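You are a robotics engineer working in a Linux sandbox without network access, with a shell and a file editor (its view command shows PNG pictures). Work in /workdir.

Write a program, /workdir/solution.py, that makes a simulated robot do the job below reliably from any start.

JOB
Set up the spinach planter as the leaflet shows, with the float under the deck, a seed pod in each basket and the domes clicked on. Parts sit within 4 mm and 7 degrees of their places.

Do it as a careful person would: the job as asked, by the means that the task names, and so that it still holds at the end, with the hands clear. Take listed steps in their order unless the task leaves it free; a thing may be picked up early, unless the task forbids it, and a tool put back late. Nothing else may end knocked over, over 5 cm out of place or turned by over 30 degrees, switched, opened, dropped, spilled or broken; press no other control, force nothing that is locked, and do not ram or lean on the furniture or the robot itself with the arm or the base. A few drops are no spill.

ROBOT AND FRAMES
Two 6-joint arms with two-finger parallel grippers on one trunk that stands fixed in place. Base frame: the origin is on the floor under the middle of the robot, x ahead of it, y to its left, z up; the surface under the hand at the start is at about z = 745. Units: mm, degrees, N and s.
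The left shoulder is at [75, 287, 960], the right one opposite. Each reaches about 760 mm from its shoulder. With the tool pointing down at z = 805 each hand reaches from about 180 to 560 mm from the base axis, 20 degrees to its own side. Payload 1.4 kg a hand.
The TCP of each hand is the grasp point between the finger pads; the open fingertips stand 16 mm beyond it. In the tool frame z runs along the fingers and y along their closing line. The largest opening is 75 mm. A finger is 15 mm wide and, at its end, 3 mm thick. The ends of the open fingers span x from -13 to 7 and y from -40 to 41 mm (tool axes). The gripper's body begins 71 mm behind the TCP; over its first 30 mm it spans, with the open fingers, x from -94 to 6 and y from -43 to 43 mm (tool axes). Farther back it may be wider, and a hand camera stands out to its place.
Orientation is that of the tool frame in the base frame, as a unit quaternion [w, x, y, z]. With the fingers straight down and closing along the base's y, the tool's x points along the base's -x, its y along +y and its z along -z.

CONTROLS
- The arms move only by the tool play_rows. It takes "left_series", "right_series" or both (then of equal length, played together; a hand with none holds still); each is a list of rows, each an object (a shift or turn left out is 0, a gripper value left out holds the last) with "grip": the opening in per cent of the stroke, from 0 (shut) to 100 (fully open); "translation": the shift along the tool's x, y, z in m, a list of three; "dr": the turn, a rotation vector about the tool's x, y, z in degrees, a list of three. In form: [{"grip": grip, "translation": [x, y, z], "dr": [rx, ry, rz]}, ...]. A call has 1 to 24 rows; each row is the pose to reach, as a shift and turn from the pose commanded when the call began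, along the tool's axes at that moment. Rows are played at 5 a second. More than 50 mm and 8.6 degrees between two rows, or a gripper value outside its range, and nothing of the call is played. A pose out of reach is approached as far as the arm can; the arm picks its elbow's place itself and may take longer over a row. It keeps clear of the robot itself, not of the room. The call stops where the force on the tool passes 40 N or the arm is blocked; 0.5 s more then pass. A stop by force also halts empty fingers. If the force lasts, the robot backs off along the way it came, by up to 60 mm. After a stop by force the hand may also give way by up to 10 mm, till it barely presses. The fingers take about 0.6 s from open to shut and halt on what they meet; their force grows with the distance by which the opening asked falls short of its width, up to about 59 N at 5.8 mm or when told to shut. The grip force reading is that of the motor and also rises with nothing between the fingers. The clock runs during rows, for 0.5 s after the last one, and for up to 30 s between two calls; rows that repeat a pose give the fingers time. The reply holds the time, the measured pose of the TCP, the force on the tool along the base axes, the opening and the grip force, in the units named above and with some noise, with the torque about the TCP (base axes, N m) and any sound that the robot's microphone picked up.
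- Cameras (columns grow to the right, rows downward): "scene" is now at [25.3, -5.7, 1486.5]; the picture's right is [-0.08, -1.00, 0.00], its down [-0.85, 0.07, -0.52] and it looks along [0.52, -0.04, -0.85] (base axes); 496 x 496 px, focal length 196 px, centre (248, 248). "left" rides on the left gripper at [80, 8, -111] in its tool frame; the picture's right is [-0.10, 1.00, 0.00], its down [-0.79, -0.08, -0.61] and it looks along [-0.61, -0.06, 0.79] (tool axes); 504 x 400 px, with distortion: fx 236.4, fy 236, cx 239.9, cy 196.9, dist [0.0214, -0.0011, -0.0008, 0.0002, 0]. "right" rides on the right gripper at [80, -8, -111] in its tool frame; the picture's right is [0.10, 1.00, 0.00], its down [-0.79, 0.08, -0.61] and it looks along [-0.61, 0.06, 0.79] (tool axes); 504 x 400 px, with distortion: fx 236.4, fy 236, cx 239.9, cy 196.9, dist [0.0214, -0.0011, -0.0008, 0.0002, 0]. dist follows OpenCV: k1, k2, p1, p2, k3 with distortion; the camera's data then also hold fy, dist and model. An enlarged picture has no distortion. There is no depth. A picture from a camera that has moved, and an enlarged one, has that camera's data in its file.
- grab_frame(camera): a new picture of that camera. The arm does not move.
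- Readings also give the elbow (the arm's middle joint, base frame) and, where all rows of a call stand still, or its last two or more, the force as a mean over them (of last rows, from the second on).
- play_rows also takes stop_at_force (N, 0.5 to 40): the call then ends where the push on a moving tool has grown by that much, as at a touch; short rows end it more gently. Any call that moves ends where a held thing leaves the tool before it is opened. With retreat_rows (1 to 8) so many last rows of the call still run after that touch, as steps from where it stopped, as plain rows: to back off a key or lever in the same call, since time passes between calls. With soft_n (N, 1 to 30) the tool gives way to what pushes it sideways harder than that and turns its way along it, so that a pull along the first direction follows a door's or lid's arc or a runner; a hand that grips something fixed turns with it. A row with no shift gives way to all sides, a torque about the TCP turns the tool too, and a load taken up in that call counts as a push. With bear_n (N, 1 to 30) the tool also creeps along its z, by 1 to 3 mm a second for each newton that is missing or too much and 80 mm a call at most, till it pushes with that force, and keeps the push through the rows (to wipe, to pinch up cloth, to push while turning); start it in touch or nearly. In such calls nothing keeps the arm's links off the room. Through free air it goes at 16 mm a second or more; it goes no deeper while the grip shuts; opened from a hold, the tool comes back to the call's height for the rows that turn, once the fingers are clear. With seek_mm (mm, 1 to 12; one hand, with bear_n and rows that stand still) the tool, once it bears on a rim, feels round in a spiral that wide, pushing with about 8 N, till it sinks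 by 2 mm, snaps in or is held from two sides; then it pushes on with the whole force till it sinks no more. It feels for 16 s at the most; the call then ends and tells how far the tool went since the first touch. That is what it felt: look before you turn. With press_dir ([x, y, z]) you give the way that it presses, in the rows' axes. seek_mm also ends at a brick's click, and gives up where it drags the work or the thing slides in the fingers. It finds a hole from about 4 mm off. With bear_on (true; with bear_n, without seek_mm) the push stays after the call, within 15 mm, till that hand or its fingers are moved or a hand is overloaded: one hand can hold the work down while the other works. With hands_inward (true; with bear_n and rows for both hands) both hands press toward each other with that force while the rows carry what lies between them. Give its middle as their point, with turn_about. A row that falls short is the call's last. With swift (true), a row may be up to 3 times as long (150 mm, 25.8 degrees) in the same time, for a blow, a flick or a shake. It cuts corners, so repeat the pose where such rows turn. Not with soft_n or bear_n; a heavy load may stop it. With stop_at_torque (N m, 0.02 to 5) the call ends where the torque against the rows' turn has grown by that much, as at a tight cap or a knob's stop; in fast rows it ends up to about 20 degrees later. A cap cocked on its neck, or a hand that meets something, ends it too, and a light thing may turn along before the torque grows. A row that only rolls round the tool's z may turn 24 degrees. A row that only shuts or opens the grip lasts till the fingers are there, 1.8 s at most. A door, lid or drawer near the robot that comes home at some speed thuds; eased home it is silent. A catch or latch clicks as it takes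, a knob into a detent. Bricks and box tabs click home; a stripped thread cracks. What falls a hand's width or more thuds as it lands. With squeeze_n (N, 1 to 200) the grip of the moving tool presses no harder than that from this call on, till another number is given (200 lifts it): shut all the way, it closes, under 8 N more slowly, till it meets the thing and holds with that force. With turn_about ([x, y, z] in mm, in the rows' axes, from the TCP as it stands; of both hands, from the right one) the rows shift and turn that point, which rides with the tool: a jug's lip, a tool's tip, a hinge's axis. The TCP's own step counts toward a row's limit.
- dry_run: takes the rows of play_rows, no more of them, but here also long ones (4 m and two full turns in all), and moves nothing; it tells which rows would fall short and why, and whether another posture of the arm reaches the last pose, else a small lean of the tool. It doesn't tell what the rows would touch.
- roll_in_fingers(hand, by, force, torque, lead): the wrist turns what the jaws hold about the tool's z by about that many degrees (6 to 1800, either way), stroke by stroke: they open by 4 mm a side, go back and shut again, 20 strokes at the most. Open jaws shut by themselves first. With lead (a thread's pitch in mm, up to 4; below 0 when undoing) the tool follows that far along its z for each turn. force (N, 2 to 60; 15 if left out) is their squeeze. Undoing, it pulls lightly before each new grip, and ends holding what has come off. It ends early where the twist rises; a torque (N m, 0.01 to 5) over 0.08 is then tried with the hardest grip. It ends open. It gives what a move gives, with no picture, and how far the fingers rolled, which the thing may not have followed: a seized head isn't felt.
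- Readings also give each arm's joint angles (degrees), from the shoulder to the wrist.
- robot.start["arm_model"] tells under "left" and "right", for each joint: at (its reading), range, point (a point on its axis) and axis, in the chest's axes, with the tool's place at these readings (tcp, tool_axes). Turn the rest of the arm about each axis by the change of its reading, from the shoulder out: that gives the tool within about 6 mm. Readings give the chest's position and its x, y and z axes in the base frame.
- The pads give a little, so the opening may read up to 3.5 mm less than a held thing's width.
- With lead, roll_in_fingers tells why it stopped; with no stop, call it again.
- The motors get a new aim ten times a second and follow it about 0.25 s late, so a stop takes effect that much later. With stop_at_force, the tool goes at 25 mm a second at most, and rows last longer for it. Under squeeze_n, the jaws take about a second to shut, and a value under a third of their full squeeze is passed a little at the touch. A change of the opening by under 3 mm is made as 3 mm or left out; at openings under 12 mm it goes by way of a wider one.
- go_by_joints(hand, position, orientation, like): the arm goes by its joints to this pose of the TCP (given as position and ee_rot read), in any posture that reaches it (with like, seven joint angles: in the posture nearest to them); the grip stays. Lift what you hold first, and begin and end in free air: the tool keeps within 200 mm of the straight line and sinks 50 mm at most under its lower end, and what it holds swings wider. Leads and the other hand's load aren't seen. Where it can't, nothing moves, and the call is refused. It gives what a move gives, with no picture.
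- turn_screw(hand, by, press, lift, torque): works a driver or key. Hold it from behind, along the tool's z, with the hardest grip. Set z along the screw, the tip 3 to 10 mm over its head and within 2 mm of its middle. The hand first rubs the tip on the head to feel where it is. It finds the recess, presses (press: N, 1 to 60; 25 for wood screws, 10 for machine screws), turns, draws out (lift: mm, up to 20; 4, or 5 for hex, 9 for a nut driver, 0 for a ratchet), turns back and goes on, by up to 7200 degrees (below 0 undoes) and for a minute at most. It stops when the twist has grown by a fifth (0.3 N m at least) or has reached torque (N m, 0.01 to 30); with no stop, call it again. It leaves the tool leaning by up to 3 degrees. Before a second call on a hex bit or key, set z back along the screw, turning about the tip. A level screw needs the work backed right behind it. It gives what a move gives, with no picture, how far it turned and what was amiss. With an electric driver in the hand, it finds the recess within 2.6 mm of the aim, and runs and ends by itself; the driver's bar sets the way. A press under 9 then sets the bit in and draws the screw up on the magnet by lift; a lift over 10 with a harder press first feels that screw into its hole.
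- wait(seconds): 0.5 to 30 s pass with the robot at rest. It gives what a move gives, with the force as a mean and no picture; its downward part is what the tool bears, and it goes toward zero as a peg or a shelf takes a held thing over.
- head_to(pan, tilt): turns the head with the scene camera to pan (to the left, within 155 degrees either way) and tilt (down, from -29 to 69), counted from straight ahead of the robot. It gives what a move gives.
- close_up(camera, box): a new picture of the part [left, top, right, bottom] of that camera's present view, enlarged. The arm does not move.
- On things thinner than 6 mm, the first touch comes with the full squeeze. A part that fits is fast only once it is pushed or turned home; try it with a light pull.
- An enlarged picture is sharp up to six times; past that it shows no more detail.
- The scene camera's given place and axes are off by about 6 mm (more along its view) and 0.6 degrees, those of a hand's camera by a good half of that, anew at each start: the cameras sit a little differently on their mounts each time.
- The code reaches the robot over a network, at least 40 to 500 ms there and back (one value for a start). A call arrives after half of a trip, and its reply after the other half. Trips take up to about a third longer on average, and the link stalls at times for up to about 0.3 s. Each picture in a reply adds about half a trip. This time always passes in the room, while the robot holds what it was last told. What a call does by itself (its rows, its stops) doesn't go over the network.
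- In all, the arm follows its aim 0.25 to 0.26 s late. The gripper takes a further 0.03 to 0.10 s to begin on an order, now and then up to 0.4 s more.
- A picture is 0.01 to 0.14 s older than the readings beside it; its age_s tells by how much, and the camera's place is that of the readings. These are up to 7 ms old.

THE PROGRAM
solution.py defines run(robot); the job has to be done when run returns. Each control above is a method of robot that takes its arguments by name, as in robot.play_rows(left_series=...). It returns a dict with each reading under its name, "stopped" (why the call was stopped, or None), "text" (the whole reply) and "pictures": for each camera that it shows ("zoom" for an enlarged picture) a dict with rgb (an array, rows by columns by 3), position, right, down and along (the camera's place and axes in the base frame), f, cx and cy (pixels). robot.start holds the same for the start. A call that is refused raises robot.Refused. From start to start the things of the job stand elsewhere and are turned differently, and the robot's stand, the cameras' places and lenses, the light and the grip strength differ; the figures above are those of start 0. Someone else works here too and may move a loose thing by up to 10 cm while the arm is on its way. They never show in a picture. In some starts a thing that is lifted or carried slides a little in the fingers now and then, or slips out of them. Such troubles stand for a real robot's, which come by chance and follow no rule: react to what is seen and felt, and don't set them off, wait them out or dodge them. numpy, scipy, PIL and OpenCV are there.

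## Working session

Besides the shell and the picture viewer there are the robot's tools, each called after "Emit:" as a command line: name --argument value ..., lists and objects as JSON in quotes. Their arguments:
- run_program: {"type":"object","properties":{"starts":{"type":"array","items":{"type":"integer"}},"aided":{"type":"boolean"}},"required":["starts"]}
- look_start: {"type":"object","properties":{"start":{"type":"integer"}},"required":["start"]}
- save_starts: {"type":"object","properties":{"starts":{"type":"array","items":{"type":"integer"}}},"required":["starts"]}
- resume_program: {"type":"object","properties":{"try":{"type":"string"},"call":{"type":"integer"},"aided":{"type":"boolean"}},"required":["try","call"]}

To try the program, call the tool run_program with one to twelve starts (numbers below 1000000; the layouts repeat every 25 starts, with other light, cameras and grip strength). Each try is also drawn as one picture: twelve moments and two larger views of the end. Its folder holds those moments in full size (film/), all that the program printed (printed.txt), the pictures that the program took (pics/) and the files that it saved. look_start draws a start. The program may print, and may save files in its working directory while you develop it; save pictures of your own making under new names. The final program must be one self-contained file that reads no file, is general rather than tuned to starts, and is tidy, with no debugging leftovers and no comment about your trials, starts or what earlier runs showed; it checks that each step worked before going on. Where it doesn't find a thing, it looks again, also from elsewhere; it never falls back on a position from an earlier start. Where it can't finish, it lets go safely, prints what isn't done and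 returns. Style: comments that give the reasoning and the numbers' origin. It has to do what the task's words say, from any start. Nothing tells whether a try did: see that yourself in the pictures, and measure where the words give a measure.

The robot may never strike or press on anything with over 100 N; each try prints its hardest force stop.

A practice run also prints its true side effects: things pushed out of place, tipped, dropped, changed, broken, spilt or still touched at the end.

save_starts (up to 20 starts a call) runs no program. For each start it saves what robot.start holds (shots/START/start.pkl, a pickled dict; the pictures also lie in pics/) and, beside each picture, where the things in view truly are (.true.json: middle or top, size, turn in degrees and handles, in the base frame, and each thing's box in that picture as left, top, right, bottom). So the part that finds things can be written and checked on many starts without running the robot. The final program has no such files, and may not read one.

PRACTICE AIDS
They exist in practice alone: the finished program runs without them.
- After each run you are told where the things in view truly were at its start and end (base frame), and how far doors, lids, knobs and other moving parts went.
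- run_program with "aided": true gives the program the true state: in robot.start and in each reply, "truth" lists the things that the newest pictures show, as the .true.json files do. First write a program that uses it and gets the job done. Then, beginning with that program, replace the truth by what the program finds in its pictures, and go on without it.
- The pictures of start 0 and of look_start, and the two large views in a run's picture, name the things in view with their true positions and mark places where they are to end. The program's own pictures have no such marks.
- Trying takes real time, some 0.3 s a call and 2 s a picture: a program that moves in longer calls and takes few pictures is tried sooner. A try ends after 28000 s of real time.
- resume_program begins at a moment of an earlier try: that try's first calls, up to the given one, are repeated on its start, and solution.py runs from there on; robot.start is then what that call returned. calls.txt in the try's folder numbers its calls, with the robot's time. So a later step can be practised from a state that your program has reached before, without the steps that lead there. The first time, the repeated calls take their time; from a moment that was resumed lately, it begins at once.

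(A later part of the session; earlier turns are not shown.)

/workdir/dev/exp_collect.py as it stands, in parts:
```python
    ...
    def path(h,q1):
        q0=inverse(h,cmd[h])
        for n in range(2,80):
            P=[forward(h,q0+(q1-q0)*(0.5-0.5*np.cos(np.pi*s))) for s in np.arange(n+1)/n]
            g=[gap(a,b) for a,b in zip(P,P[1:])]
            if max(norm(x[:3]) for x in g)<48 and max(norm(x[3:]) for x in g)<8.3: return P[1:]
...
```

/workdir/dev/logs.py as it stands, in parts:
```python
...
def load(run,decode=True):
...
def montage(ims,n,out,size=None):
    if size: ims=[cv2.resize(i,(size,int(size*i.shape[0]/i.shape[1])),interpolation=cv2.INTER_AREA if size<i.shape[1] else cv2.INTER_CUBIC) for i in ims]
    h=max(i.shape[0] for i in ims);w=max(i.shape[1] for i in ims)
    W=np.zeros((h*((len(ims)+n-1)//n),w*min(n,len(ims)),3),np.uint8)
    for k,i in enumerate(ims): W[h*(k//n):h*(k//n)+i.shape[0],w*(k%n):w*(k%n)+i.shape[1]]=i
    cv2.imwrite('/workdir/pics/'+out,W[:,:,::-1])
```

```bash
cd /workdir && cat src/30_shapes.py src/40_arm.py
```

```text
# ---------------------------------------------------------------------------
# The parts. Sizes were measured in enlarged pictures. Each part's frame has its origin in the
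# middle of its underside and z up as it ends; the long parts run along y, the float's end at -y.
# ---------------------------------------------------------------------------
BENCH_Z, BOARD_Z = 745.0, 757.0  # the bench, and the 12 mm board on which the kit is laid out
TANK_HEIGHT, SOCKET_Y, FLOAT_Y = 70.0, 164.5, -115.0
HOLES_Y = (107.0, 51.0, -5.0, -61.0)
DECK_THICKNESS = 16.0


def facing(rows, eye):
    """Which edge samples have their outward side turned to the eye."""
    return ((eye - rows[:, :3]) * rows[:, 6:9]).sum(1) > 0


class Tank:
    name, tone = "tank", WHITE
    solids = [box((-42, 42), (-152, 152), (0, 69.5)), box((-9, 9), (-174, 174), (0, 69.5))]

    def outline(self, eye):
        rows = [rectangle(42, 152, TANK_HEIGHT, WHITE), rectangle(30, 142, TANK_HEIGHT, WHITE, -1)]
        for s in (-1, 1):
            rim = circle((0, s * SOCKET_Y, TANK_HEIGHT), 12.5, WHITE, n=20)
            rows += [rim[abs(rim[:, 1]) > 156], circle((0, s * SOCKET_Y, TANK_HEIGHT), 8.5, WHITE, -1, n=16)]
            if s * eye[0] > 52:
                rows.append(line((s * 42, -148, 0), (s * 42, 148, 0), -Z, WHITE, 10))
        return np.vstack(rows)


class Deck:
    name, tone = "deck", GREEN
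    solids = [box((-28.5, 28.5), (-141, 141), (0, 15.5))]

    def outline(self, eye):
        top = rectangle(28.5, 141, DECK_THICKNESS, GREEN)
        rows = [top[~facing(top, eye)]]
        for s in (-1, 1):
            if s * eye[0] > 28.5:
                rows.append(line((s * 28.5, -139, 0), (s * 28.5, 139, 0), -Z, GREEN, 8))
            if s * eye[1] > 141:
                rows.append(line((-26, s * 141, 0), (26, s * 141, 0), -Z, GREEN, 4))
        # A hole's far wall is green too, but darker: so brightness counts as well there.
        rows += [circle((0, y, DECK_THICKNESS), 17.5, GREEN / 2 + 0.6, -1) for y in HOLES_Y]
        return np.vstack(rows + [circle((0, FLOAT_Y, DECK_THICKNESS), 6.5, GREEN / 2 + 0.6, -1, n=12)])


class Lathe:
    """A round part: a profile of (radius, height) from the bottom up, and the tone of each stretch."""

    def __init__(self, name, profile, tones, rings=(), hulls=None):
        self.name, self.rings = name, rings
        self.r, self.z = np.array(profile, float).T
        self.tones = np.broadcast_to(tones, (len(profile) - 1, 3))
        self.height, self.radius = self.z[-1], self.r.max()
        self.solids = [Solid(np.vstack([circle((0, 0, z), r, ANY, n=12)[:, :3] for r, z in part]))
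                       for part in hulls or [profile]]

    def outline(self, eye):
        """The silhouette: of the profile's circles and of the lines where the sight grazes its cones."""
        rows, far, towards = [], max(np.hypot(eye[0], eye[1]), 1e-6), np.arctan2(eye[1], eye[0])
        for i, (r, z) in enumerate(zip(self.r, self.z)):
            rows.append(circle((0, 0, z), r, self.tones[min(i, len(self.tones) - 1)], n=max(12, int(2.4 * r))))
        for r0, z0, r1, z1, tone in zip(self.r, self.z, self.r[1:], self.z[1:], self.tones):
            slope = (r1 - r0) / max(z1 - z0, 1e-6)
            c = (r0 + slope * (eye[2] - z0)) / far
            if z1 - z0 > 3 and abs(c) < 1:
                for a in (towards - np.arccos(c), towards + np.arccos(c)):
                    out = vec(np.cos(a), np.sin(a), 0)
                    rows.append(line(r0 * out + z0 * Z, r1 * out + z1 * Z, out, tone, max(2.5, (z1 - z0) / 24)))
        rows = np.vstack(rows)
        sight = rows[:, :3] - eye
        across = np.cross(sight, rows[:, 3:6])
        across *= 0.25 / np.maximum(np.linalg.norm(across, axis=1, keepdims=True), 1e-9)
        ahead, behind = self.covers(eye, rows[:, :3] + across), self.covers(eye, rows[:, :3] - across)
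        rows[:, 6:9] = np.where(ahead[:, None], -across, across) * 4
        rows = [rows[ahead != behind]]
        for z, radius, tone, side, up in self.rings:  # circles on an end face, seen from that end only
            if (eye[2] - z) * up > 0.3 * far:
                rows.append(circle((0, 0, z), radius, tone, side, n=max(8, int(1.6 * radius)), weight=0.7))
        return np.vstack(rows)

    def covers(self, eye, points):
        """Which of the sight lines through these points pass through the part."""
        d = points - eye
        d[:, 2] = np.where(abs(d[:, 2]) < 1e-3, 1e-3, d[:, 2])
        rate = d[:, :2] / d[:, 2:]
        foot = eye[:2] - rate * eye[2]
        slope = np.diff(self.r) / np.maximum(np.diff(self.z), 1e-6)
        r0 = self.r[:-1] - slope * self.z[:-1]
        # Along a sight line, (distance from the axis)^2 - radius^2 is a parabola in the height.
        a = (rate ** 2).sum(1, keepdims=True) - slope ** 2
        b = (rate * foot).sum(1, keepdims=True) - slope * r0
        c = (foot ** 2).sum(1, keepdims=True) - r0 ** 2
        lowest = np.clip(-b / np.where(abs(a) < 1e-12, 1e-12, a), self.z[:-1], self.z[1:])
        return np.any([(a * z + 2 * b) * z + c < 0 for z in (lowest, self.z[:-1], self.z[1:])], axis=(0, 2))


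class Group:
    """Shapes that are fixed to each other, each with its pose in the group's frame."""

    def __init__(self, members):
        self.members = members

    def outline(self, eye):
        out = []
        for i, (shape, T) in enumerate(self.members):
            rows = shape.outline(apply(inv(T), eye)).copy()
            rows[:, :3] = apply(T, rows[:, :3])
            rows[:, 3:6], rows[:, 6:9] = rows[:, 3:6] @ T[:3, :3].T, rows[:, 6:9] @ T[:3, :3].T
            for other, U in self.members[:i] + self.members[i + 1:]:
                for solid in other.solids:
                    rows = rows[~solid.at(U).hides(eye, rows[:, :3])]
            out.append(rows)
        return np.vstack(out)


TANK, DECK = Tank(), Deck()
BASKET = Lathe("basket", [(11.5, 0), (16.5, 34.9), (22, 35), (22, 46), (18.5, 46.1), (18.5, 53.5), (17, 55)], DARK)
POD = Lathe("pod", [(8, 0), (9, 3), (13, 39), (13, 60), (12, 62)], DARK)
DOME = Lathe("dome", [(21, 0), (21, 17), (19.5, 23), (15.5, 29), (7, 33)], PALE)
FLOAT = Lathe("float", [(12, 0), (15, 3), (15, 22), (12, 25), (4.5, 25.1), (4.5, 88), (2.5, 94)],
              [WHITE] * 4 + [RED] * 2, hulls=[[(15, 0), (15, 25)], [(4.5, 25), (4.5, 94)]])
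POST = Lathe("post", [(7, 0), (7, 200)], PALE)


def hand_solids(opening):
    solids = [box((-94, 8), (-60, 60), (-200, -68))]
    for s in (-1, 1):
        solids.append(Solid([(x, s * (opening / 2 + y), 16) for x in (-13, 7) for y in (-1, 4)]
                            + [(x, s * (opening / 2 + y), -70) for x in (-80, 10) for y in (-1, 27)]))
    return solids


# ---------------------------------------------------------------------------
# One arm: where its hand truly is, and how to bring it somewhere
# ---------------------------------------------------------------------------
FRICTION = vec(0.30, 0.65, 0.50, 0.38, 0.45, 0.42)  # degrees by which each joint stops short of its aim
BACKLASH = 0.15  # degrees by which the arm trails the base motor; gravity takes up the other joints' play
# Rough link masses (frame, centre, kg); they only give the shape of the sag, whose size is fitted.
MASSES = ((1, (0, 0, 132), 1.47), (2, (-50, 0, 125), 1.0), (3, (0, 0, 40), 0.47), (4, (0, 0, 20), 0.4),
          (5, (5, 0, 70), 0.7))
# The errors that are fitted at each start, as (usual value, spread): six joint offsets, the base's
# shift and tilt, the camera's shift and tilt on its mount, and the give of joints 2 to 5 per N m.
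ERRORS = np.array([(0, 0.5), (0.6, 0.6), (0, 0.6), (0, 3), (0, 2), (0, 3),
                   (0, 12), (0, 8), (3, 5), (0, 0.3), (-0.7, 0.3), (0, 0.3),
                   (0, 4), (0, 4), (0, 4), (0, 0.35), (0, 0.35), (0, 0.35),
                   (0.03, 0.015), (0.005, 0.015), (0.3, 0.15), (0.5, 0.3)])
UNMODELLED = np.diag(vec(0.4, 0.4, 0.4, 0.05, 0.05, 0.05) ** 2)  # what that model leaves, mm and degrees


class Trouble(Exception):
    """A step did not work; the message says what was seen or felt."""


def jacobian(hand, q):
    """Tool shift (mm) and turn (rad) per radian of each joint, and gravity's torque on each (N m)."""
    frames = links(hand, q)
    axes = np.array([f[:3, k] for f, k in zip(frames, (2, 1, 1, 1, 0, 2))])
    origins = np.array([f[:3, 3] for f in frames[:6]])
    torque = np.zeros(6)
    for k, centre, mass in MASSES:
        arm = apply(frames[k], centre) - origins[:k + 1]
        torque[:k + 1] += 9.81e-3 * mass * (axes[:k + 1, 1] * arm[:, 0] - axes[:k + 1, 0] * arm[:, 1])
    return np.vstack([np.cross(axes, frames[6][:3, 3] - origins).T, axes.T]), torque


class Arm:
    def __init__(self, robot, hand):
        self.robot, self.hand = robot, hand
        self.mount = inv(tool_of(robot.start, hand)) @ View(robot.start["pictures"][hand]).given
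        self.errors, self.covariance = ERRORS[:, 0].copy(), np.diag(ERRORS[:, 1] ** 2)
        self.sightings = []
        self.q = inverse(hand, tool_of(robot.start, hand))  # the motors' angles, as read
        self.aim = self.q.copy()                            # and as last commanded
        self.base_angle = self.q[0]                         # the arm's side of the base joint's play
        self.read(robot.start)

    # -- the true pose ------------------------------------------------------
    def model(self, q, errors=None, torque=None):
        e = self.errors if errors is None else errors
        torque = jacobian(self.hand, q)[1] if torque is None else torque
        sag = np.r_[0, e[18:22], 0] * torque + vec(0, 0, 0, 0.09, 0.09, 0) * np.tanh(torque / 0.05)
        base = pose(BASE[self.hand])
        return nudged(base, e[6:12]) @ inv(base) @ forward(self.hand, q + e[:6] + sag)

    def camera(self, q, errors=None, torque=None):
        e = self.errors if errors is None else errors
        return self.model(q, e, torque) @ nudged(self.mount, e[12:18])

    @property
    def angles(self):
        return np.r_[self.base_angle, self.q[1:]]

    @property
    def tool(self):
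        return self.model(self.angles)

    def solve(self, T):
        """The joint angles that truly bring the tool to T, or None."""
        asked, q = T, None
        for _ in range(3):
            q = inverse(self.hand, asked)
            if q is None:
                return None
            asked = T @ inv(self.model(q)) @ asked
        return inverse(self.hand, asked)

    def read(self, reply):
        self.reply, self.opening = reply, reply[self.hand + "_gripper_width"]
        self.moved_to(tool_of(reply, self.hand))

    def moved_to(self, T):
        q = inverse(self.hand, T)
        self.q = joints_of(self.reply, self.hand) if q is None else q
        self.base_angle = float(np.clip(self.base_angle, self.q[0] - BACKLASH, self.q[0] + BACKLASH))

    # -- the hand camera and the calibration --------------------------------
    def look(self, points=None, margin=25):
        """A picture from the hand camera; enlarged round the given base-frame points, if any."""
        whole = View(self.robot.start["pictures"][self.hand])
        whole.pose = self.camera(self.angles)
        view = take(self.robot, self.hand, whole, points, margin)
        self.moved_to(view.given @ inv(self.mount))
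        view.pose, view.angles = self.camera(self.angles), self.angles
        view.blockers = [s.at(self.tool) for s in hand_solids(self.opening)]
        return view

    def learn(self, view, fit, truth):
        """Refit the arm's errors, given that a thing that stands at `truth` appeared at fit.pose."""
        weight = fit.seen @ np.linalg.inv(np.eye(6) + UNMODELLED @ fit.seen)
        self.sightings.append((view.angles, view.pose, fit.pose, truth, weight))
        for _ in range(2):
            H = np.diag(ERRORS[:, 1] ** -2.0)
            g = H @ (ERRORS[:, 0] - self.errors)
            for q, assumed, seen, true, weight in self.sightings:
                J, expected = self.sensitivity(q, assumed, true)
                miss = gap(expected, seen)
                weight = weight / (1 + miss @ weight @ miss / 400 * (len(self.sightings) > 4))
                H, g = H + J.T @ weight @ J, g + J.T @ weight @ miss
            self.covariance = np.linalg.inv(H)
            self.errors = self.errors + self.covariance @ g

    def sensitivity(self, q, assumed, true):
        """How a thing's apparent pose changes with each error, and that apparent pose."""
        torque = jacobian(self.hand, q)[1]
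        appears = [assumed @ inv(self.camera(q, self.errors + d, torque)) @ true
                   for d in np.vstack([np.zeros(len(ERRORS)), 0.01 * np.eye(len(ERRORS))])]
        return np.column_stack([gap(appears[0], T) for T in appears[1:]]) / 0.01, appears[0]

    def doubt(self, q, T):
        """The covariance of the apparent pose of a thing at T, seen from joint angles q."""
        J = self.sensitivity(q, self.camera(q), T)[0]
        return J @ self.covariance @ J.T + UNMODELLED

    # -- moving -------------------------------------------------------------
    def play(self, aims, grip=None, **options):
        """Play joint aims as rows, five a second. Returns why it was stopped, or None."""
        for first in range(0, len(aims), 24):
            start, rows, motor = inv(forward(self.hand, self.aim)), [], self.q[0]
            for q in aims[first:first + 24]:
                D = start @ forward(self.hand, q)
                rows.append({"translation": (D[:3, 3] / 1000).tolist(), "dr": rotvec(D).tolist()})
                if grip is not None:
                    rows[-1]["grip"] = float(np.clip(grip / 0.75, 0, 100))
                motor = np.clip(motor, q[0] - FRICTION[0], q[0] + FRICTION[0])
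                self.base_angle = np.clip(self.base_angle, motor - BACKLASH, motor + BACKLASH)
            reply = self.robot.play_rows(**{self.hand + "_series": rows}, **options)
            self.aim = np.array(aims[first:first + 24][-1])
            self.read(reply)
            if reply["stopped"]:
                self.aim = self.q.copy()
                return reply["stopped"]
        return None

    def paced(self, corners, speed):
        """Rows along straight lines in joint space, easing in and out; speed in mm a row."""
        corners = np.array(corners)
        fine = np.vstack([np.linspace(a, b, 2 + int(abs(b - a).max() / 4)) for a, b in zip(corners, corners[1:])])
        tools = [forward(self.hand, q) for q in fine]
        steps = [gap(a, b) for a, b in zip(tools, tools[1:])]
        # A row may turn by 8.6 degrees and shift by 50 mm, so a degree counts as 6 mm.
        length = np.r_[0, np.cumsum([max(norm(s[:3]), 6 * norm(s[3:]), 3 * abs(b - a).max())
                                     for s, a, b in zip(steps, fine, fine[1:])])]
        n = int(length[-1] / speed) + 2
        rate = np.minimum(1.0, np.minimum(np.arange(n) + 1, n - np.arange(n)) / 2)
        at = np.cumsum(rate) / rate.sum() * length[-1]
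        return list(np.column_stack([np.interp(at, length, fine[:, j]) for j in range(6)]))

    def lead(self, goal):
        """The aim at which friction and play let the joints come to rest at `goal`."""
        way = np.sign(goal - self.angles)
        motors = goal + np.r_[way[0] * BACKLASH, np.zeros(5)]
        return motors + FRICTION * np.sign(motors - self.q)


def take(robot, camera, whole, points, margin):
    """A camera's whole picture, or an enlarged one of the part that shows these points."""
    if points is None:
        return View(robot.grab_frame(camera=camera)["pictures"][camera])
    pixels = np.clip(whole.project(points), 0, whole.size)
    low, high = pixels.min(0) - margin, pixels.max(0) + margin
    size = whole.size * np.clip(((high - low) / whole.size).max(), 1 / 6, 0.98)  # sharp up to six times
    low = np.clip((low + high - size) / 2, 0, whole.size - size)
    reply = robot.close_up(camera=camera, box=[int(v) for v in np.r_[low, low + size]])
    return View(reply["pictures"]["zoom"])
```

```bash
cd /workdir && cat src/50_scene.py dev/common.py dev/harness.py dev/logs.py dev/base.py dev/kept.py
```

```text
# ---------------------------------------------------------------------------
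# Finding things with the head camera
# ---------------------------------------------------------------------------
def corners(low, high):
    return box(*zip(low, high)).points


def top_view(view, low, high, z, mm):
    """The picture as if seen from straight above the plane z; rows run along x, columns along y."""
    x, y = np.meshgrid(np.arange(low[0], high[0], mm), np.arange(low[1], high[1], mm), indexing="ij")
    return view.colours(view.project(np.stack([x, y, np.full_like(x, z)], -1)))


def find_long_part(view, shape, height, foot, yaws):
    """The best fit of a long, level part anywhere on the bench, by the edges of its top face."""
    low, high, mm = vec(130, -520), vec(760, 520), 2.0
    image = logs(top_view(view, low, high, foot + height, mm))
    rows = shape.outline(vec(0, 0, 2000))
    rows = rows[abs(rows[:, 2] - height) < 4]
    tone = cv2.GaussianBlur(image @ shape.tone.astype(np.float32), (0, 0), 1.0)
    tone = np.tanh(np.maximum(tone - np.median(tone), 0) / 0.6).astype(np.float32)
    found = []
    for yaw in yaws:
        R = turn(Z * yaw)
        half = (abs(rows[:, :3] @ R.T).max(0)[:2] / mm).astype(int) + 4
        mask = np.zeros(2 * half + 1, np.float32)
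        for side in (-1, 1):
            at = np.round((rows[:, :3] - side * 3.5 * rows[:, 6:9]) @ R.T / mm).astype(int)[:, :2] + half
            np.add.at(mask, tuple(at.T), side / len(rows))
        score = cv2.matchTemplate(tone, mask, cv2.TM_CCORR)
        best = np.unravel_index(score.argmax(), score.shape)
        found.append((score.max(), pose(np.r_[low + (best + half) * mm, foot], R)))
    found.sort(key=lambda f: -f[0])
    fits = [Fit([view], shape, T, spread((20, 20, 8), (0.6, 0.6, 4))) for _, T in found[:3]]
    return max(fits, key=lambda f: f.count)


def level(T, z):
    return pose((T[0, 3], T[1, 3], z), turn(Z * heading(T[:3, 0])))


class Head:
    """The scene camera. It stays put, and the tank fixes its true pose."""

    def __init__(self, robot):
        self.robot, self.correction = robot, np.eye(4)
        robot.head_to(pan=0, tilt=58)
        robot.wait(seconds=0.5)
        self.whole = View(robot.grab_frame(camera="scene")["pictures"]["scene"])

    def look(self, points, margin=4):
        view = take(self.robot, "scene", self.whole, points, margin)
        view.pose = self.correction @ view.given
        return view

    def anchor(self, seen, truth):
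        self.correction = truth @ inv(seen) @ self.correction
        self.whole.pose = self.correction @ self.whole.given
PARK={h:vec(85*SIDE[h],10,80,70,0,0) for h in HANDS}
BODY=np.array([(x,y,z) for x in(-94,6) for y in(-60,60) for z in(-71,-110)]+[(0,40,16),(0,-40,16),(100,0,-100),(70,0,-90),(100,0,-130)])
def setup(robot,hands=HANDS):
    arms={h:Arm(robot,h) for h in HANDS}
    for h,a in arms.items(): a.play(a.paced([a.aim,PARK[h]],45))
    head=Head(robot)
    v=head.look(corners((250,-380,757),(650,330,830)))
    f=find_long_part(v,TANK,70,757,range(-12,13,3)); d=find_long_part(v,DECK,16,767,range(-12,13,3))
    v=head.look(apply(f.pose,corners((-50,-185,0),(240,185,70))))
    f=Fit([v],TANK,f.pose,spread((20,20,8),(0.6,0.6,4))); tank=level(f.pose,757); head.anchor(f.pose,tank); v.pose=head.correction@v.given
    v.blockers=[s.at(tank) for s in TANK.solids]
    d=Fit([v],DECK,level(d.pose,767),spread((20,20,.5),(.1,.1,4)),reaches=(10,6,4,2.5,2)); deck=d.pose
    print('tank',tank[:3,3],heading(tank[:3,0]),f.support,'deck',(inv(tank)@deck)[:3,3],rotvec(inv(tank)@deck),d.support)
    both=Group([(TANK,np.eye(4)),(DECK,inv(tank)@deck)])
    def safe(T):
        P=apply(T,BODY)
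        return P[:,2].min()>860 and all(p[2]>990 or p[0]<tank[0,3]+150 for p in P) and P[:,0].max()<tank[0,3]+230
    for h in hands:
        a=arms[h]; cands=[]
        mid=apply(tank,(40,0,50))
        for yaw in (-100,-50,0,50,100):
          for tx in (-30,0,30):
            for ty in (-40,-20,0,20):
              for dist in (260,340):
                base=heading(mid-BASE[h]); R=turn(Z*base)@turn(vec(tx,ty,0))@tool_axes(yaw)
                T=pose(mid-R@(vec(80,0,-111)+dist*unit(vec(-0.25,0,1))),R); q=inverse(h,T)
                if slack(q)>3 and safe(T):
                    J=a.sensitivity(q,a.camera(q),tank)[0]; cands.append((q,J/vec(.6,.6,.6,.15,.15,.15)[:,None]))
        a.play(a.paced([a.aim,inverse(h,pose(vec(330,SIDE[h]*150,1060),tool_axes(-SIDE[h]*30,25)))],45))
        for k in range(7):
            ok=sorted(cands,key=lambda c:-np.linalg.slogdet(np.eye(6)+c[1]@a.covariance@c[1].T)[1]+0.004*abs(c[0]-a.q).max())
            for q,J in ok:
                path=a.paced([a.aim,q],45)
                if all(safe(forward(h,p)) for p in path): break
            a.play(path+[q]); v=a.look(); C=a.doubt(v.angles,tank)
            starts=[tank]
            if k<3:
                starts=sorted([slide(v,both,pose(v.eye+R@(tank[:3,3]-v.eye),R@tank[:3,:3]),36,2) for R in [turn(v.pose[:3,2]*r) for r in range(-6,7,2)]],key=lambda b:-b[1]); starts=[s[0] for s in starts[:3]]
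            f=max((Fit([v],both,tank,np.linalg.inv(4*C),start=s,reaches=(8,6,4,2.5,2,2)) for s in starts),key=lambda f:f.count)
            print(h,k,len(cands),q.round(),f.count,round(f.support,2),gap(tank,f.pose),np.sqrt(np.diag(C)))
            if f.support>0.7: a.learn(v,f,tank)
        print(a.errors); print(np.sqrt(np.diag(a.covariance)))
        a.play(a.paced([a.aim,inverse(h,pose(vec(330,SIDE[h]*150,1060),tool_axes(-SIDE[h]*30,25))),PARK[h]],45))
    return arms,head,tank,deck

# ---- development only: log every call for replay ----
import pickle as _pk, traceback as _tb
np.set_printoptions(precision=2, suppress=True, linewidth=200)
def _pack(r):
    r = dict(r)
    r['pictures'] = {c: dict(p, rgb=cv2.imencode('.png', p['rgb'], [cv2.IMWRITE_PNG_COMPRESSION, 1])[1]) for c, p in r.get('pictures', {}).items()}
    return r
class _Logged:
    def __init__(s, robot):
        s._r = robot; s.start = robot.start; s.Refused = robot.Refused
        s._f = open('log.pkl', 'wb'); _pk.dump(('start', {}, _pack(robot.start)), s._f); s.n = 0; s.truth = robot.start.get('truth')
    def __getattr__(s, name):
        f = getattr(s._r, name)
        def call(**k):
            s.n += 1
            try: r = f(**k)
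            except s.Refused as e:
                _pk.dump((name, k, {'refused': str(e)}), s._f); s._f.flush(); raise
            _pk.dump((name, k, _pack(r)), s._f); s._f.flush()
            s.truth = r.get('truth', s.truth)
            return r
        return call
_run = run
def run(robot):
    import builtins
    out = open('out.txt', 'w'); R = _Logged(robot); lines = []
    def _print(*a):
        t = ' '.join(str(x) for x in a); lines.append(t); out.write('[%d] %s\n' % (R.n, t)); out.flush()
    globals()['print'] = _print
    try: _run(R)
    except Exception: _print(_tb.format_exc()[-600:])
    builtins.print(lines[-1][-700:] if lines else '')
import pickle,cv2,glob,numpy as np
def find(run):
    f=glob.glob(f'/workdir/runs/{run}*/**/log.pkl',recursive=True); assert len(f)>=1,run; return sorted(f)[0]
def load(run,decode=True):
    out=[]
    with open(find(run),'rb') as f:
        while True:
            try: e=pickle.load(f)
            except Exception: break
            if decode:
                for p in e[2].get('pictures',{}).values(): p['rgb']=cv2.imdecode(p['rgb'],1)
            out.append(e)
    return out
def montage(ims,n,out,size=None):
    if size: ims=[cv2.resize(i,(size,int(size*i.shape[0]/i.shape[1])),interpolation=cv2.INTER_AREA if size<i.shape[1] else cv2.INTER_CUBIC) for i in ims]
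    h=max(i.shape[0] for i in ims);w=max(i.shape[1] for i in ims)
    W=np.zeros((h*((len(ims)+n-1)//n),w*min(n,len(ims)),3),np.uint8)
    for k,i in enumerate(ims): W[h*(k//n):h*(k//n)+i.shape[0],w*(k%n):w*(k%n)+i.shape[1]]=i
    cv2.imwrite('/workdir/pics/'+out,W[:,:,::-1])
import sys,glob; sys.path.insert(0,'/workdir/dev')
from logs import *
for _f in sorted(glob.glob('/workdir/src/*.py')): exec(compile(open(_f).read(),_f,'exec'))
np.set_printoptions(precision=2,suppress=True,linewidth=200)
def rectify(v,origin,a,b,na,nb,s,grid=10):
    # picture of the plane origin + i*a + j*b ; s px per mm; centred
    J,I=np.mgrid[0:int(nb*s),0:int(na*s)]
    P=origin+((I/s-na/2)[...,None])*a+((J/s-nb/2)[...,None])*b
    uv=v.project(P).astype(np.float32)
    im=cv2.remap(v.rgb,uv[...,0],uv[...,1],cv2.INTER_CUBIC)
    for k in range(-int(na/2/grid),int(na/2/grid)+1):
        x=int(round((k*grid+na/2)*s)); cv2.line(im,(x,0),(x,8),(0,255,255),1)
        if k%2==0: cv2.putText(im,str(k*grid),(x-10,20),0,0.35,(0,255,255))
    for k in range(-int(nb/2/grid),int(nb/2/grid)+1):
        y=int(round((k*grid+nb/2)*s)); cv2.line(im,(0,y),(8,y),(0,255,255),1); cv2.putText(im,str(k*grid),(10,y+4),0,0.35,(0,255,255))
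    return im
def draw(v,items,scale=2,crop=None,found=True):
    im=cv2.resize(v.rgb,None,fx=scale,fy=scale,interpolation=cv2.INTER_CUBIC)
    allp=[]
    for shape,T in items:
        t=Trace(v,shape,T)
        if len(t.points)==0: continue
        off,f=t.search(2)
        for p,o,k in zip(t.pixels,off,f):
            c=(0,255,255) if k and abs(o)<1 else (255,0,255)
            cv2.circle(im,tuple(np.round(((p+0.5)*scale-0.5)*8).astype(int).tolist()),8,c,-1,cv2.LINE_AA,3)
        allp.append(t.pixels)
    if crop and allp:
        c=(np.vstack(allp).min(0)+np.vstack(allp).max(0))/2*scale
        im=cv2.getRectSubPix(im,(crop,crop),(float(round(c[0])),float(round(c[1]))))
    return im
exec(open('/workdir/dev/base.py').read())
def kept(run):
    L=load(run); K=pickle.load(open(find(run).replace('log.pkl','keep.pkl'),'rb'))
    for k in K: k['v']=View(L[k['n']][2]['pictures']['zoom']); k['v'].pose=k['pose']
    return K
if __name__=='__main__':
  K=kept('008_start5');K2=kept('008_start7')
  print([k['tag'] if isinstance(k['tag'],str) else (k['tag']['name'],k['tag']['tilt']) for k in K+K2[15:]])
  montage([k['v'].rgb for k in K if isinstance(k['tag'],str)][:16],4,'a.png',400)
  montage([k['v'].rgb for k in K+K2 if not isinstance(k['tag'],str)],5,'b.png',320)
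```

View /workdir/start0/pics/000_scene.png

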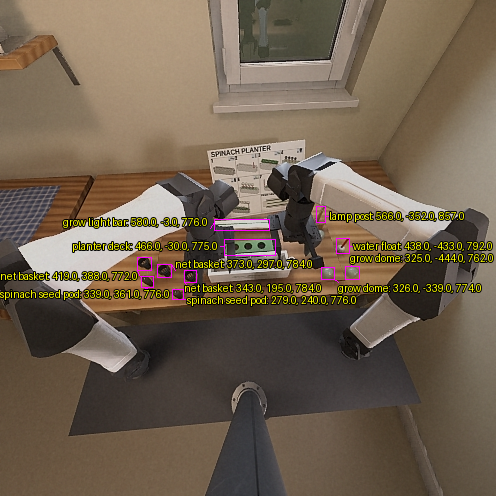

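```bash
cd /workdir && ls runs pics shots shots/0 shots/0/pics runs/008_start5 && cat dev/exp_shapes.py && python3 -c "
import json
d=json.load(open('shots/0/pics/'+[f for f in __import__('os').listdir('shots/0/pics') if 'scene' in f and 'true' in f][0]))
for t in (d if isinstance(d,list) else d.get('things',d)): print(t)
" | cut -c1-260; python3 dev/kept.py
```

```text
pics:
a.png
b.png
c.png

runs:
002_start1
003_start1
004_start1
005_start1
005_start5
006_start1
006_start5
007_start10
008_start5
008_start7

runs/008_start5:
calls.txt
film
film.png
keep.pkl
log.pkl
pics
printed.txt
solution.py

shots:
0
1
10
11
12
2
3
4
5
6
7
8
9

shots/0:
pics
start.pkl

shots/0/pics:
000_left.json
000_left.png
000_left.true.json
000_right.json
000_right.png
000_right.true.json
000_scene.json
000_scene.png
000_scene.true.json
def run(robot):
    arms,head,tank,deck=setup(robot)
    keep=[]
    def shot(a,pts,tag,other=None):
        v=a.look(pts,10); keep.append(dict(tag=tag,n=robot.n,pose=v.pose,tool=a.tool,other=other and other.tool,opening=other and other.opening))
    L,R=arms['left'],arms['right']
    head.look(apply(tank,corners((-130,150,0),(300,560,50)))); truth={(t['name'],tuple(t['centre'])):t for t in robot.truth}
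    head.look(apply(tank,corners((-130,-560,0),(300,-150,50)))); truth.update({(t['name'],tuple(t['centre'])):t for t in robot.truth})
    # the left hand, seen by the right one
    R.play(R.paced([R.aim,R.solve(pose((300,-120,1050),tool_axes(50,45)))],45))
    for yaw,lean,op in ((-45,20,75),(45,0,75),(-135,0,75),(10,0,30),(-90,10,30),(-150,0,0),(45,0,0)):
        for z in (1000,980,960):
            q=L.solve(pose((330,110,z),tool_axes(yaw,lean)))
            if slack(q)>0: break
        else: print('no',yaw); continue
        L.play(L.paced([L.aim,q],45)+[q]*3,grip=op); R.read(L.reply)
        shot(R,apply(L.tool,corners((-90,-60,-130),(90,60,16))),f'hand {yaw}',L)
        shot(R,apply(L.tool,corners((-30,-op/2-5,-35),(10,op/2+5,16))),f'tips {yaw}',L)
        if yaw in(-45,10,-150): shot(L,apply(L.tool,corners((-30,-op/2-5,-35),(10,op/2+5,16))),f'own {op}',L)
    for a in (L,R): a.play(a.paced([a.aim,PARK[a.hand]],45),grip=75)
    for a,names in ((L,('net basket','spinach seed pod')),(R,('grow dome','water float'))):
        seen=set()
        for t in sorted(truth.values(),key=lambda t:-t['centre'][0]*(t['centre'][0]<560)):
            key=(t['name'],t['tilt']//20)
            if t['name'] not in names or key in seen: continue
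            seen.add(key); c=np.array(t['centre'])
            for lean,back in ((0,(0,0,100)),(35,(-45,0,85))):
                yaw=heading(c-BASE[a.hand]); T=pose(c+turn(Z*yaw)@vec(*back),tool_axes(yaw,lean)); q=a.solve(T)
                if slack(q)<0 or (a is R and apply(T,BODY)[:,0].max()>tank[0,3]+170): continue
                a.play(a.paced([a.aim,q],40)+[q]); shot(a,c+corners((-25,-25,-35),(25,25,35)),t); 
        a.play(a.paced([a.aim,a.solve(shifted(a.tool,Z*60)),PARK[a.hand]],45))
    _pk.dump(keep,open('keep.pkl','wb'))
{'name': 'water float', 'centre': [438.0, -433.0, 792.0], 'size': [30.0, 30.0, 94.0], 'yaw': 54.0, 'tilt': 0, 'foot_top_z': [745.0, 839.0], 'box': [336, 238, 349, 253]}
{'name': 'planter deck', 'centre': [466.0, -30.0, 775.0], 'size': [282.0, 57.0, 16.0], 'yaw': -90.0, 'tilt': 0, 'foot_top_z': [767.0, 783.0], 'box': [224, 239, 275, 255]}
{'name': 'net basket', 'centre': [419.0, 388.0, 772.0], 'size': [44.0, 44.0, 55.0], 'yaw': 54.0, 'tilt': 0, 'foot_top_z': [745.0, 800.0], 'box': [137, 257, 151, 270]}
{'name': 'spinach seed pod', 'centre': [572.0, 224.0, 788.0], 'size': [26.0, 26.0, 62.0], 'yaw': -98.0, 'tilt': 0, 'foot_top_z': [757.0, 819.0]}
{'name': 'net basket', 'centre': [373.0, 297.0, 784.0], 'size': [44.0, 44.0, 55.0], 'yaw': 168.0, 'tilt': 0, 'foot_top_z': [757.0, 812.0], 'box': [157, 264, 171, 277]}
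{'name': 'spinach seed pod', 'centre': [608.0, 366.0, 776.0], 'size': [26.0, 26.0, 62.0], 'yaw': -117.0, 'tilt': 0, 'foot_top_z': [745.0, 808.0]}
{'name': 'net basket', 'centre': [343.0, 195.0, 784.0], 'size': [44.0, 44.0, 55.0], 'yaw': -90.0, 'tilt': 0, 'foot_top_z': [757.0, 812.0], 'box': [184, 270, 196, 282]}
{'name': 'spinach seed pod', 'centre': [339.0, 361.0, 776.0], 'size': [26.0, 26.0, 62.0], 'yaw': -12.0, 'tilt': 0, 'foot_top_z': [745.0, 808.0], 'box': [141, 276, 153, 287]}
{'name': 'net basket', 'centre': [437.0, 196.0, 784.0], 'size': [44.0, 44.0, 55.0], 'yaw': 77.0, 'tilt': 0, 'foot_top_z': [757.0, 812.0]}
{'name': 'spinach seed pod', 'centre': [279.0, 240.0, 776.0], 'size': [26.0, 26.0, 62.0], 'yaw': -165.0, 'tilt': 0, 'foot_top_z': [745.0, 808.0], 'box': [172, 289, 183, 299]}
{'name': 'lamp post', 'centre': [566.0, -278.0, 857.0], 'size': [14.0, 14.0, 200.0], 'yaw': -90.0, 'tilt': 0, 'foot_top_z': [757.0, 957.0]}
{'name': 'lamp post', 'centre': [566.0, -352.0, 857.0], 'size': [14.0, 14.0, 200.0], 'yaw': -90.0, 'tilt': 0, 'foot_top_z': [757.0, 957.0], 'box': [316, 206, 325, 222]}
{'name': 'grow light bar', 'centre': [580.0, -3.0, 776.0], 'size': [360.0, 48.0, 38.0], 'yaw': 89.0, 'tilt': 0, 'foot_top_z': [757.0, 795.0], 'box': [214, 219, 269, 230]}
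{'name': 'grow dome', 'centre': [432.0, -291.0, 774.0], 'size': [45.0, 45.0, 34.0], 'yaw': 20.0, 'tilt': 0, 'foot_top_z': [757.0, 791.0]}
{'name': 'grow dome', 'centre': [325.0, -444.0, 762.0], 'size': [45.0, 45.0, 34.0], 'yaw': 106.0, 'tilt': 0, 'foot_top_z': [745.0, 779.0], 'box': [345, 266, 359, 279]}
{'name': 'grow dome', 'centre': [326.0, -339.0, 774.0], 'size': [45.0, 45.0, 34.0], 'yaw': 171.0, 'tilt': 0, 'foot_top_z': [757.0, 791.0], 'box': [321, 267, 334, 279]}
['hand -45', 'tips -45', 'own 75', 'hand 45', 'tips 45', 'hand -135', 'tips -135', 'hand 10', 'tips 10', 'own 30', 'hand -90', 'tips -90', 'hand -150', 'tips -150', 'own 0', 'hand 45', 'tips 45', ('net basket', 0), ('net basket', 0), ('spinach seed pod', 84), ('spinach seed pod', 84), ('spinach seed pod', 0), ('spinach seed pod', 0), ('net basket', 180), ('grow dome', 0), ('grow dome', 0), 'hand 45', 'tips 45', ('spinach seed pod', 0), ('net basket', 0), ('net basket', 0), ('grow dome', 0), ('grow dome', 0), ('grow dome', 180), ('grow dome', 180), ('water float', 0), ('water float', 0)]
```

View /workdir/pics/a.png

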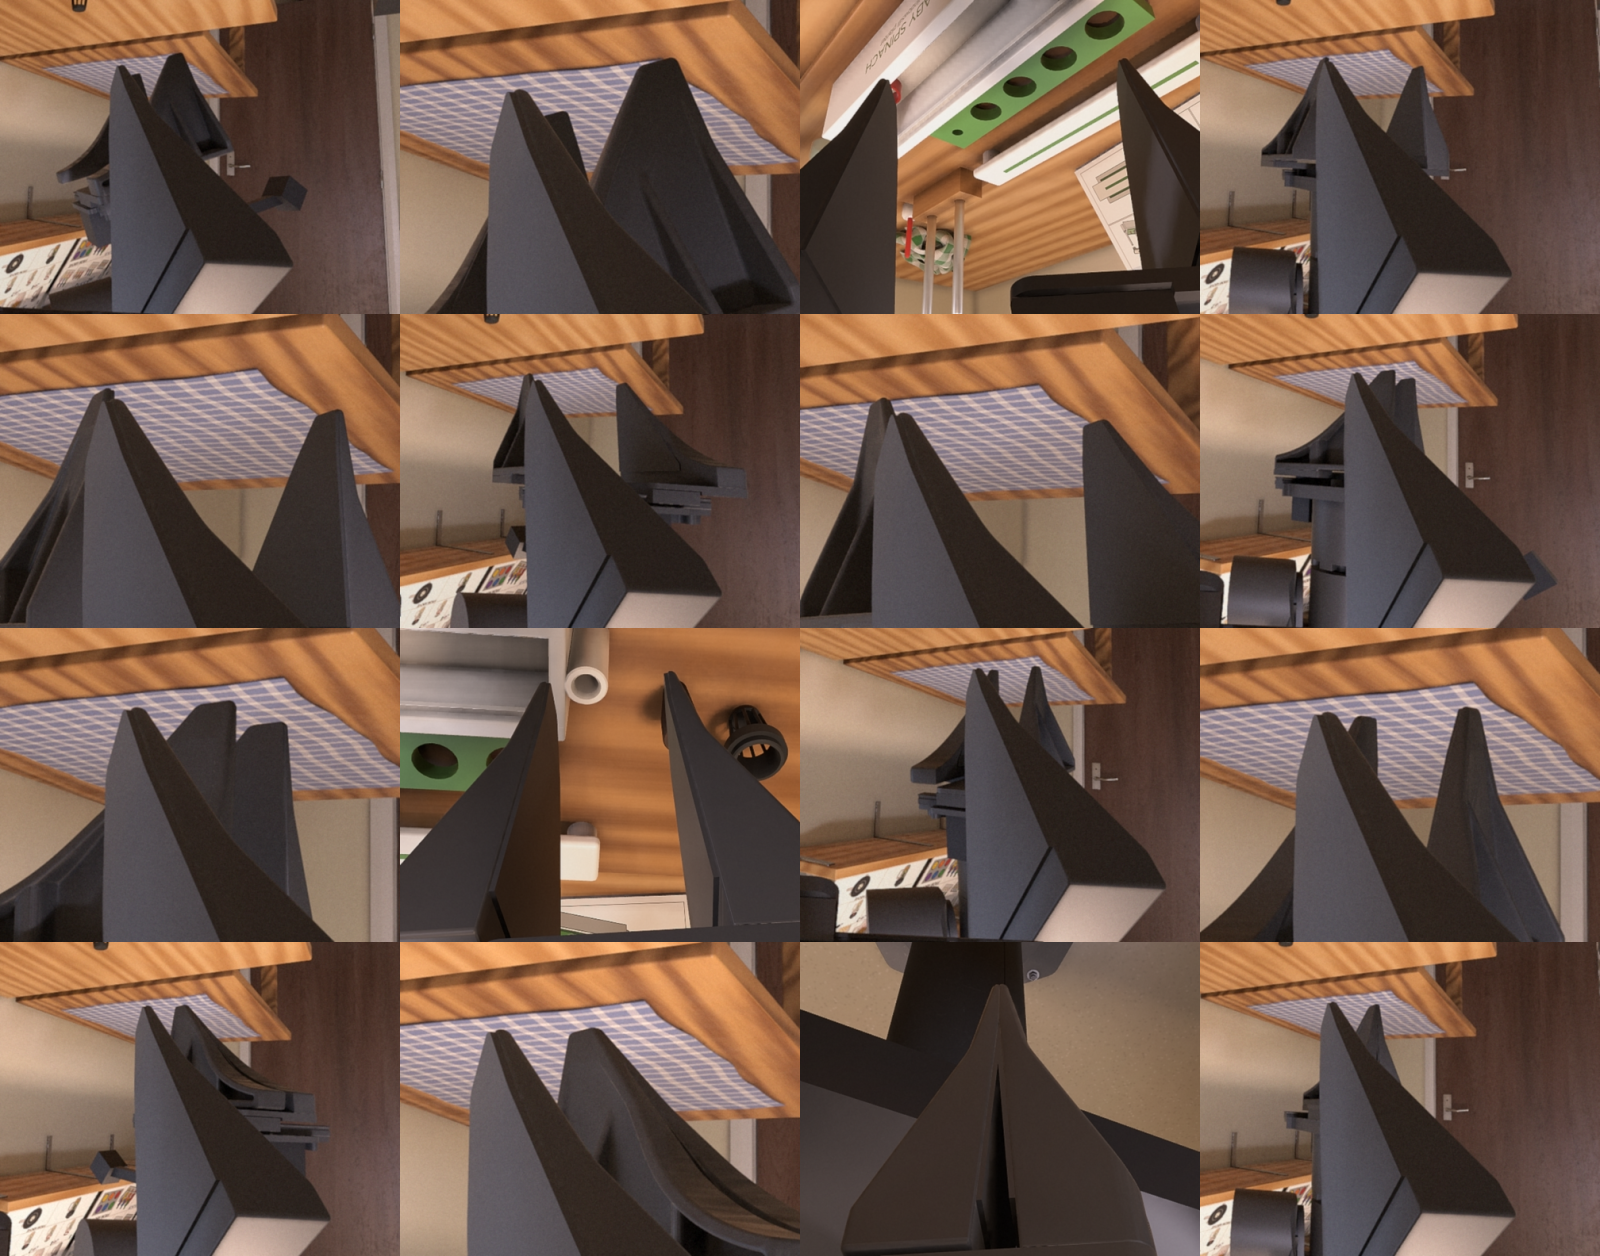

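View /workdir/pics/b.png

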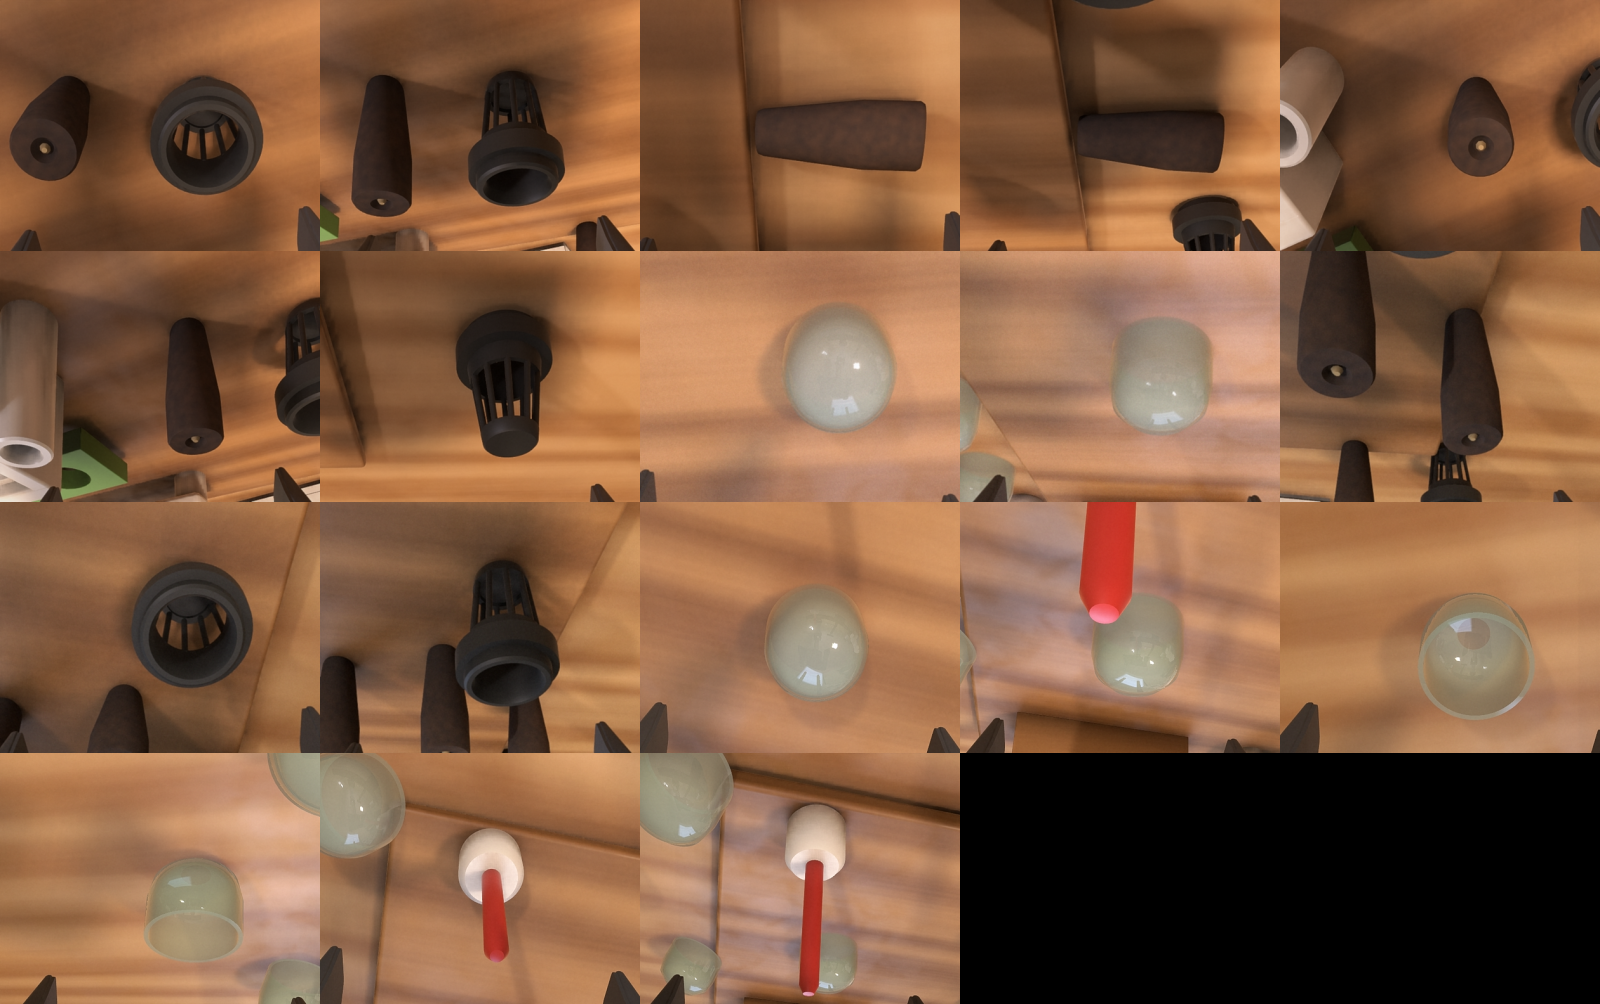

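```bash
cd /workdir && for r in runs/*; do echo $r $(ls $r/pics | wc -l); done; cat runs/002_start1/calls.txt | cut -c1-150 | head -30; cat runs/003_start1/calls.txt | cut -c1-150 | head -20
```

```text
runs/002_start1 6
runs/003_start1 26
runs/004_start1 12
runs/005_start1 8
runs/005_start5 8
runs/006_start1 118
runs/006_start5 118
runs/007_start10 6
runs/008_start5 96
runs/008_start7 96
1 0.2 s close_up
2 0.8 s close_up
3 1.5 s close_up
4 2.1 s close_up
5 2.7 s close_up
6 3.3 s close_up
7 3.9 s close_up
8 4.5 s close_up
9 5.1 s close_up
10 5.8 s close_upcat: runs/002_start1/calls.txt: No such file or directory
```

```bash
cd /workdir && ls runs/002_start1 runs/002_start1/pics runs/003_start1/pics && python3 -c "
import sys; sys.path.insert(0,'dev')
from logs import *
import glob
fs=sorted(glob.glob('runs/003_start1/pics/*zoom*.png'))
montage([cv2.imread(f)[:,:,::-1] for f in fs],4,'a.png',400)
print(fs)
"
```

```text
runs/002_start1:
pics

runs/002_start1/pics:
000_left.json
000_left.png
000_right.json
000_right.png
000_scene.json
000_scene.png

runs/003_start1/pics:
000_left.json
000_left.png
000_right.json
000_right.png
000_scene.json
000_scene.png
001_zoom.json
001_zoom.png
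002_zoom.json
002_zoom.png
003_zoom.json
003_zoom.png
004_zoom.json
004_zoom.png
005_zoom.json
005_zoom.png
006_zoom.json
006_zoom.png
007_zoom.json
007_zoom.png
008_zoom.json
008_zoom.png
009_zoom.json
009_zoom.png
011_zoom.json
011_zoom.png
['runs/003_start1/pics/001_zoom.png', 'runs/003_start1/pics/002_zoom.png', 'runs/003_start1/pics/003_zoom.png', 'runs/003_start1/pics/004_zoom.png', 'runs/003_start1/pics/005_zoom.png', 'runs/003_start1/pics/006_zoom.png', 'runs/003_start1/pics/007_zoom.png', 'runs/003_start1/pics/008_zoom.png', 'runs/003_start1/pics/009_zoom.png', 'runs/003_start1/pics/011_zoom.png']
```

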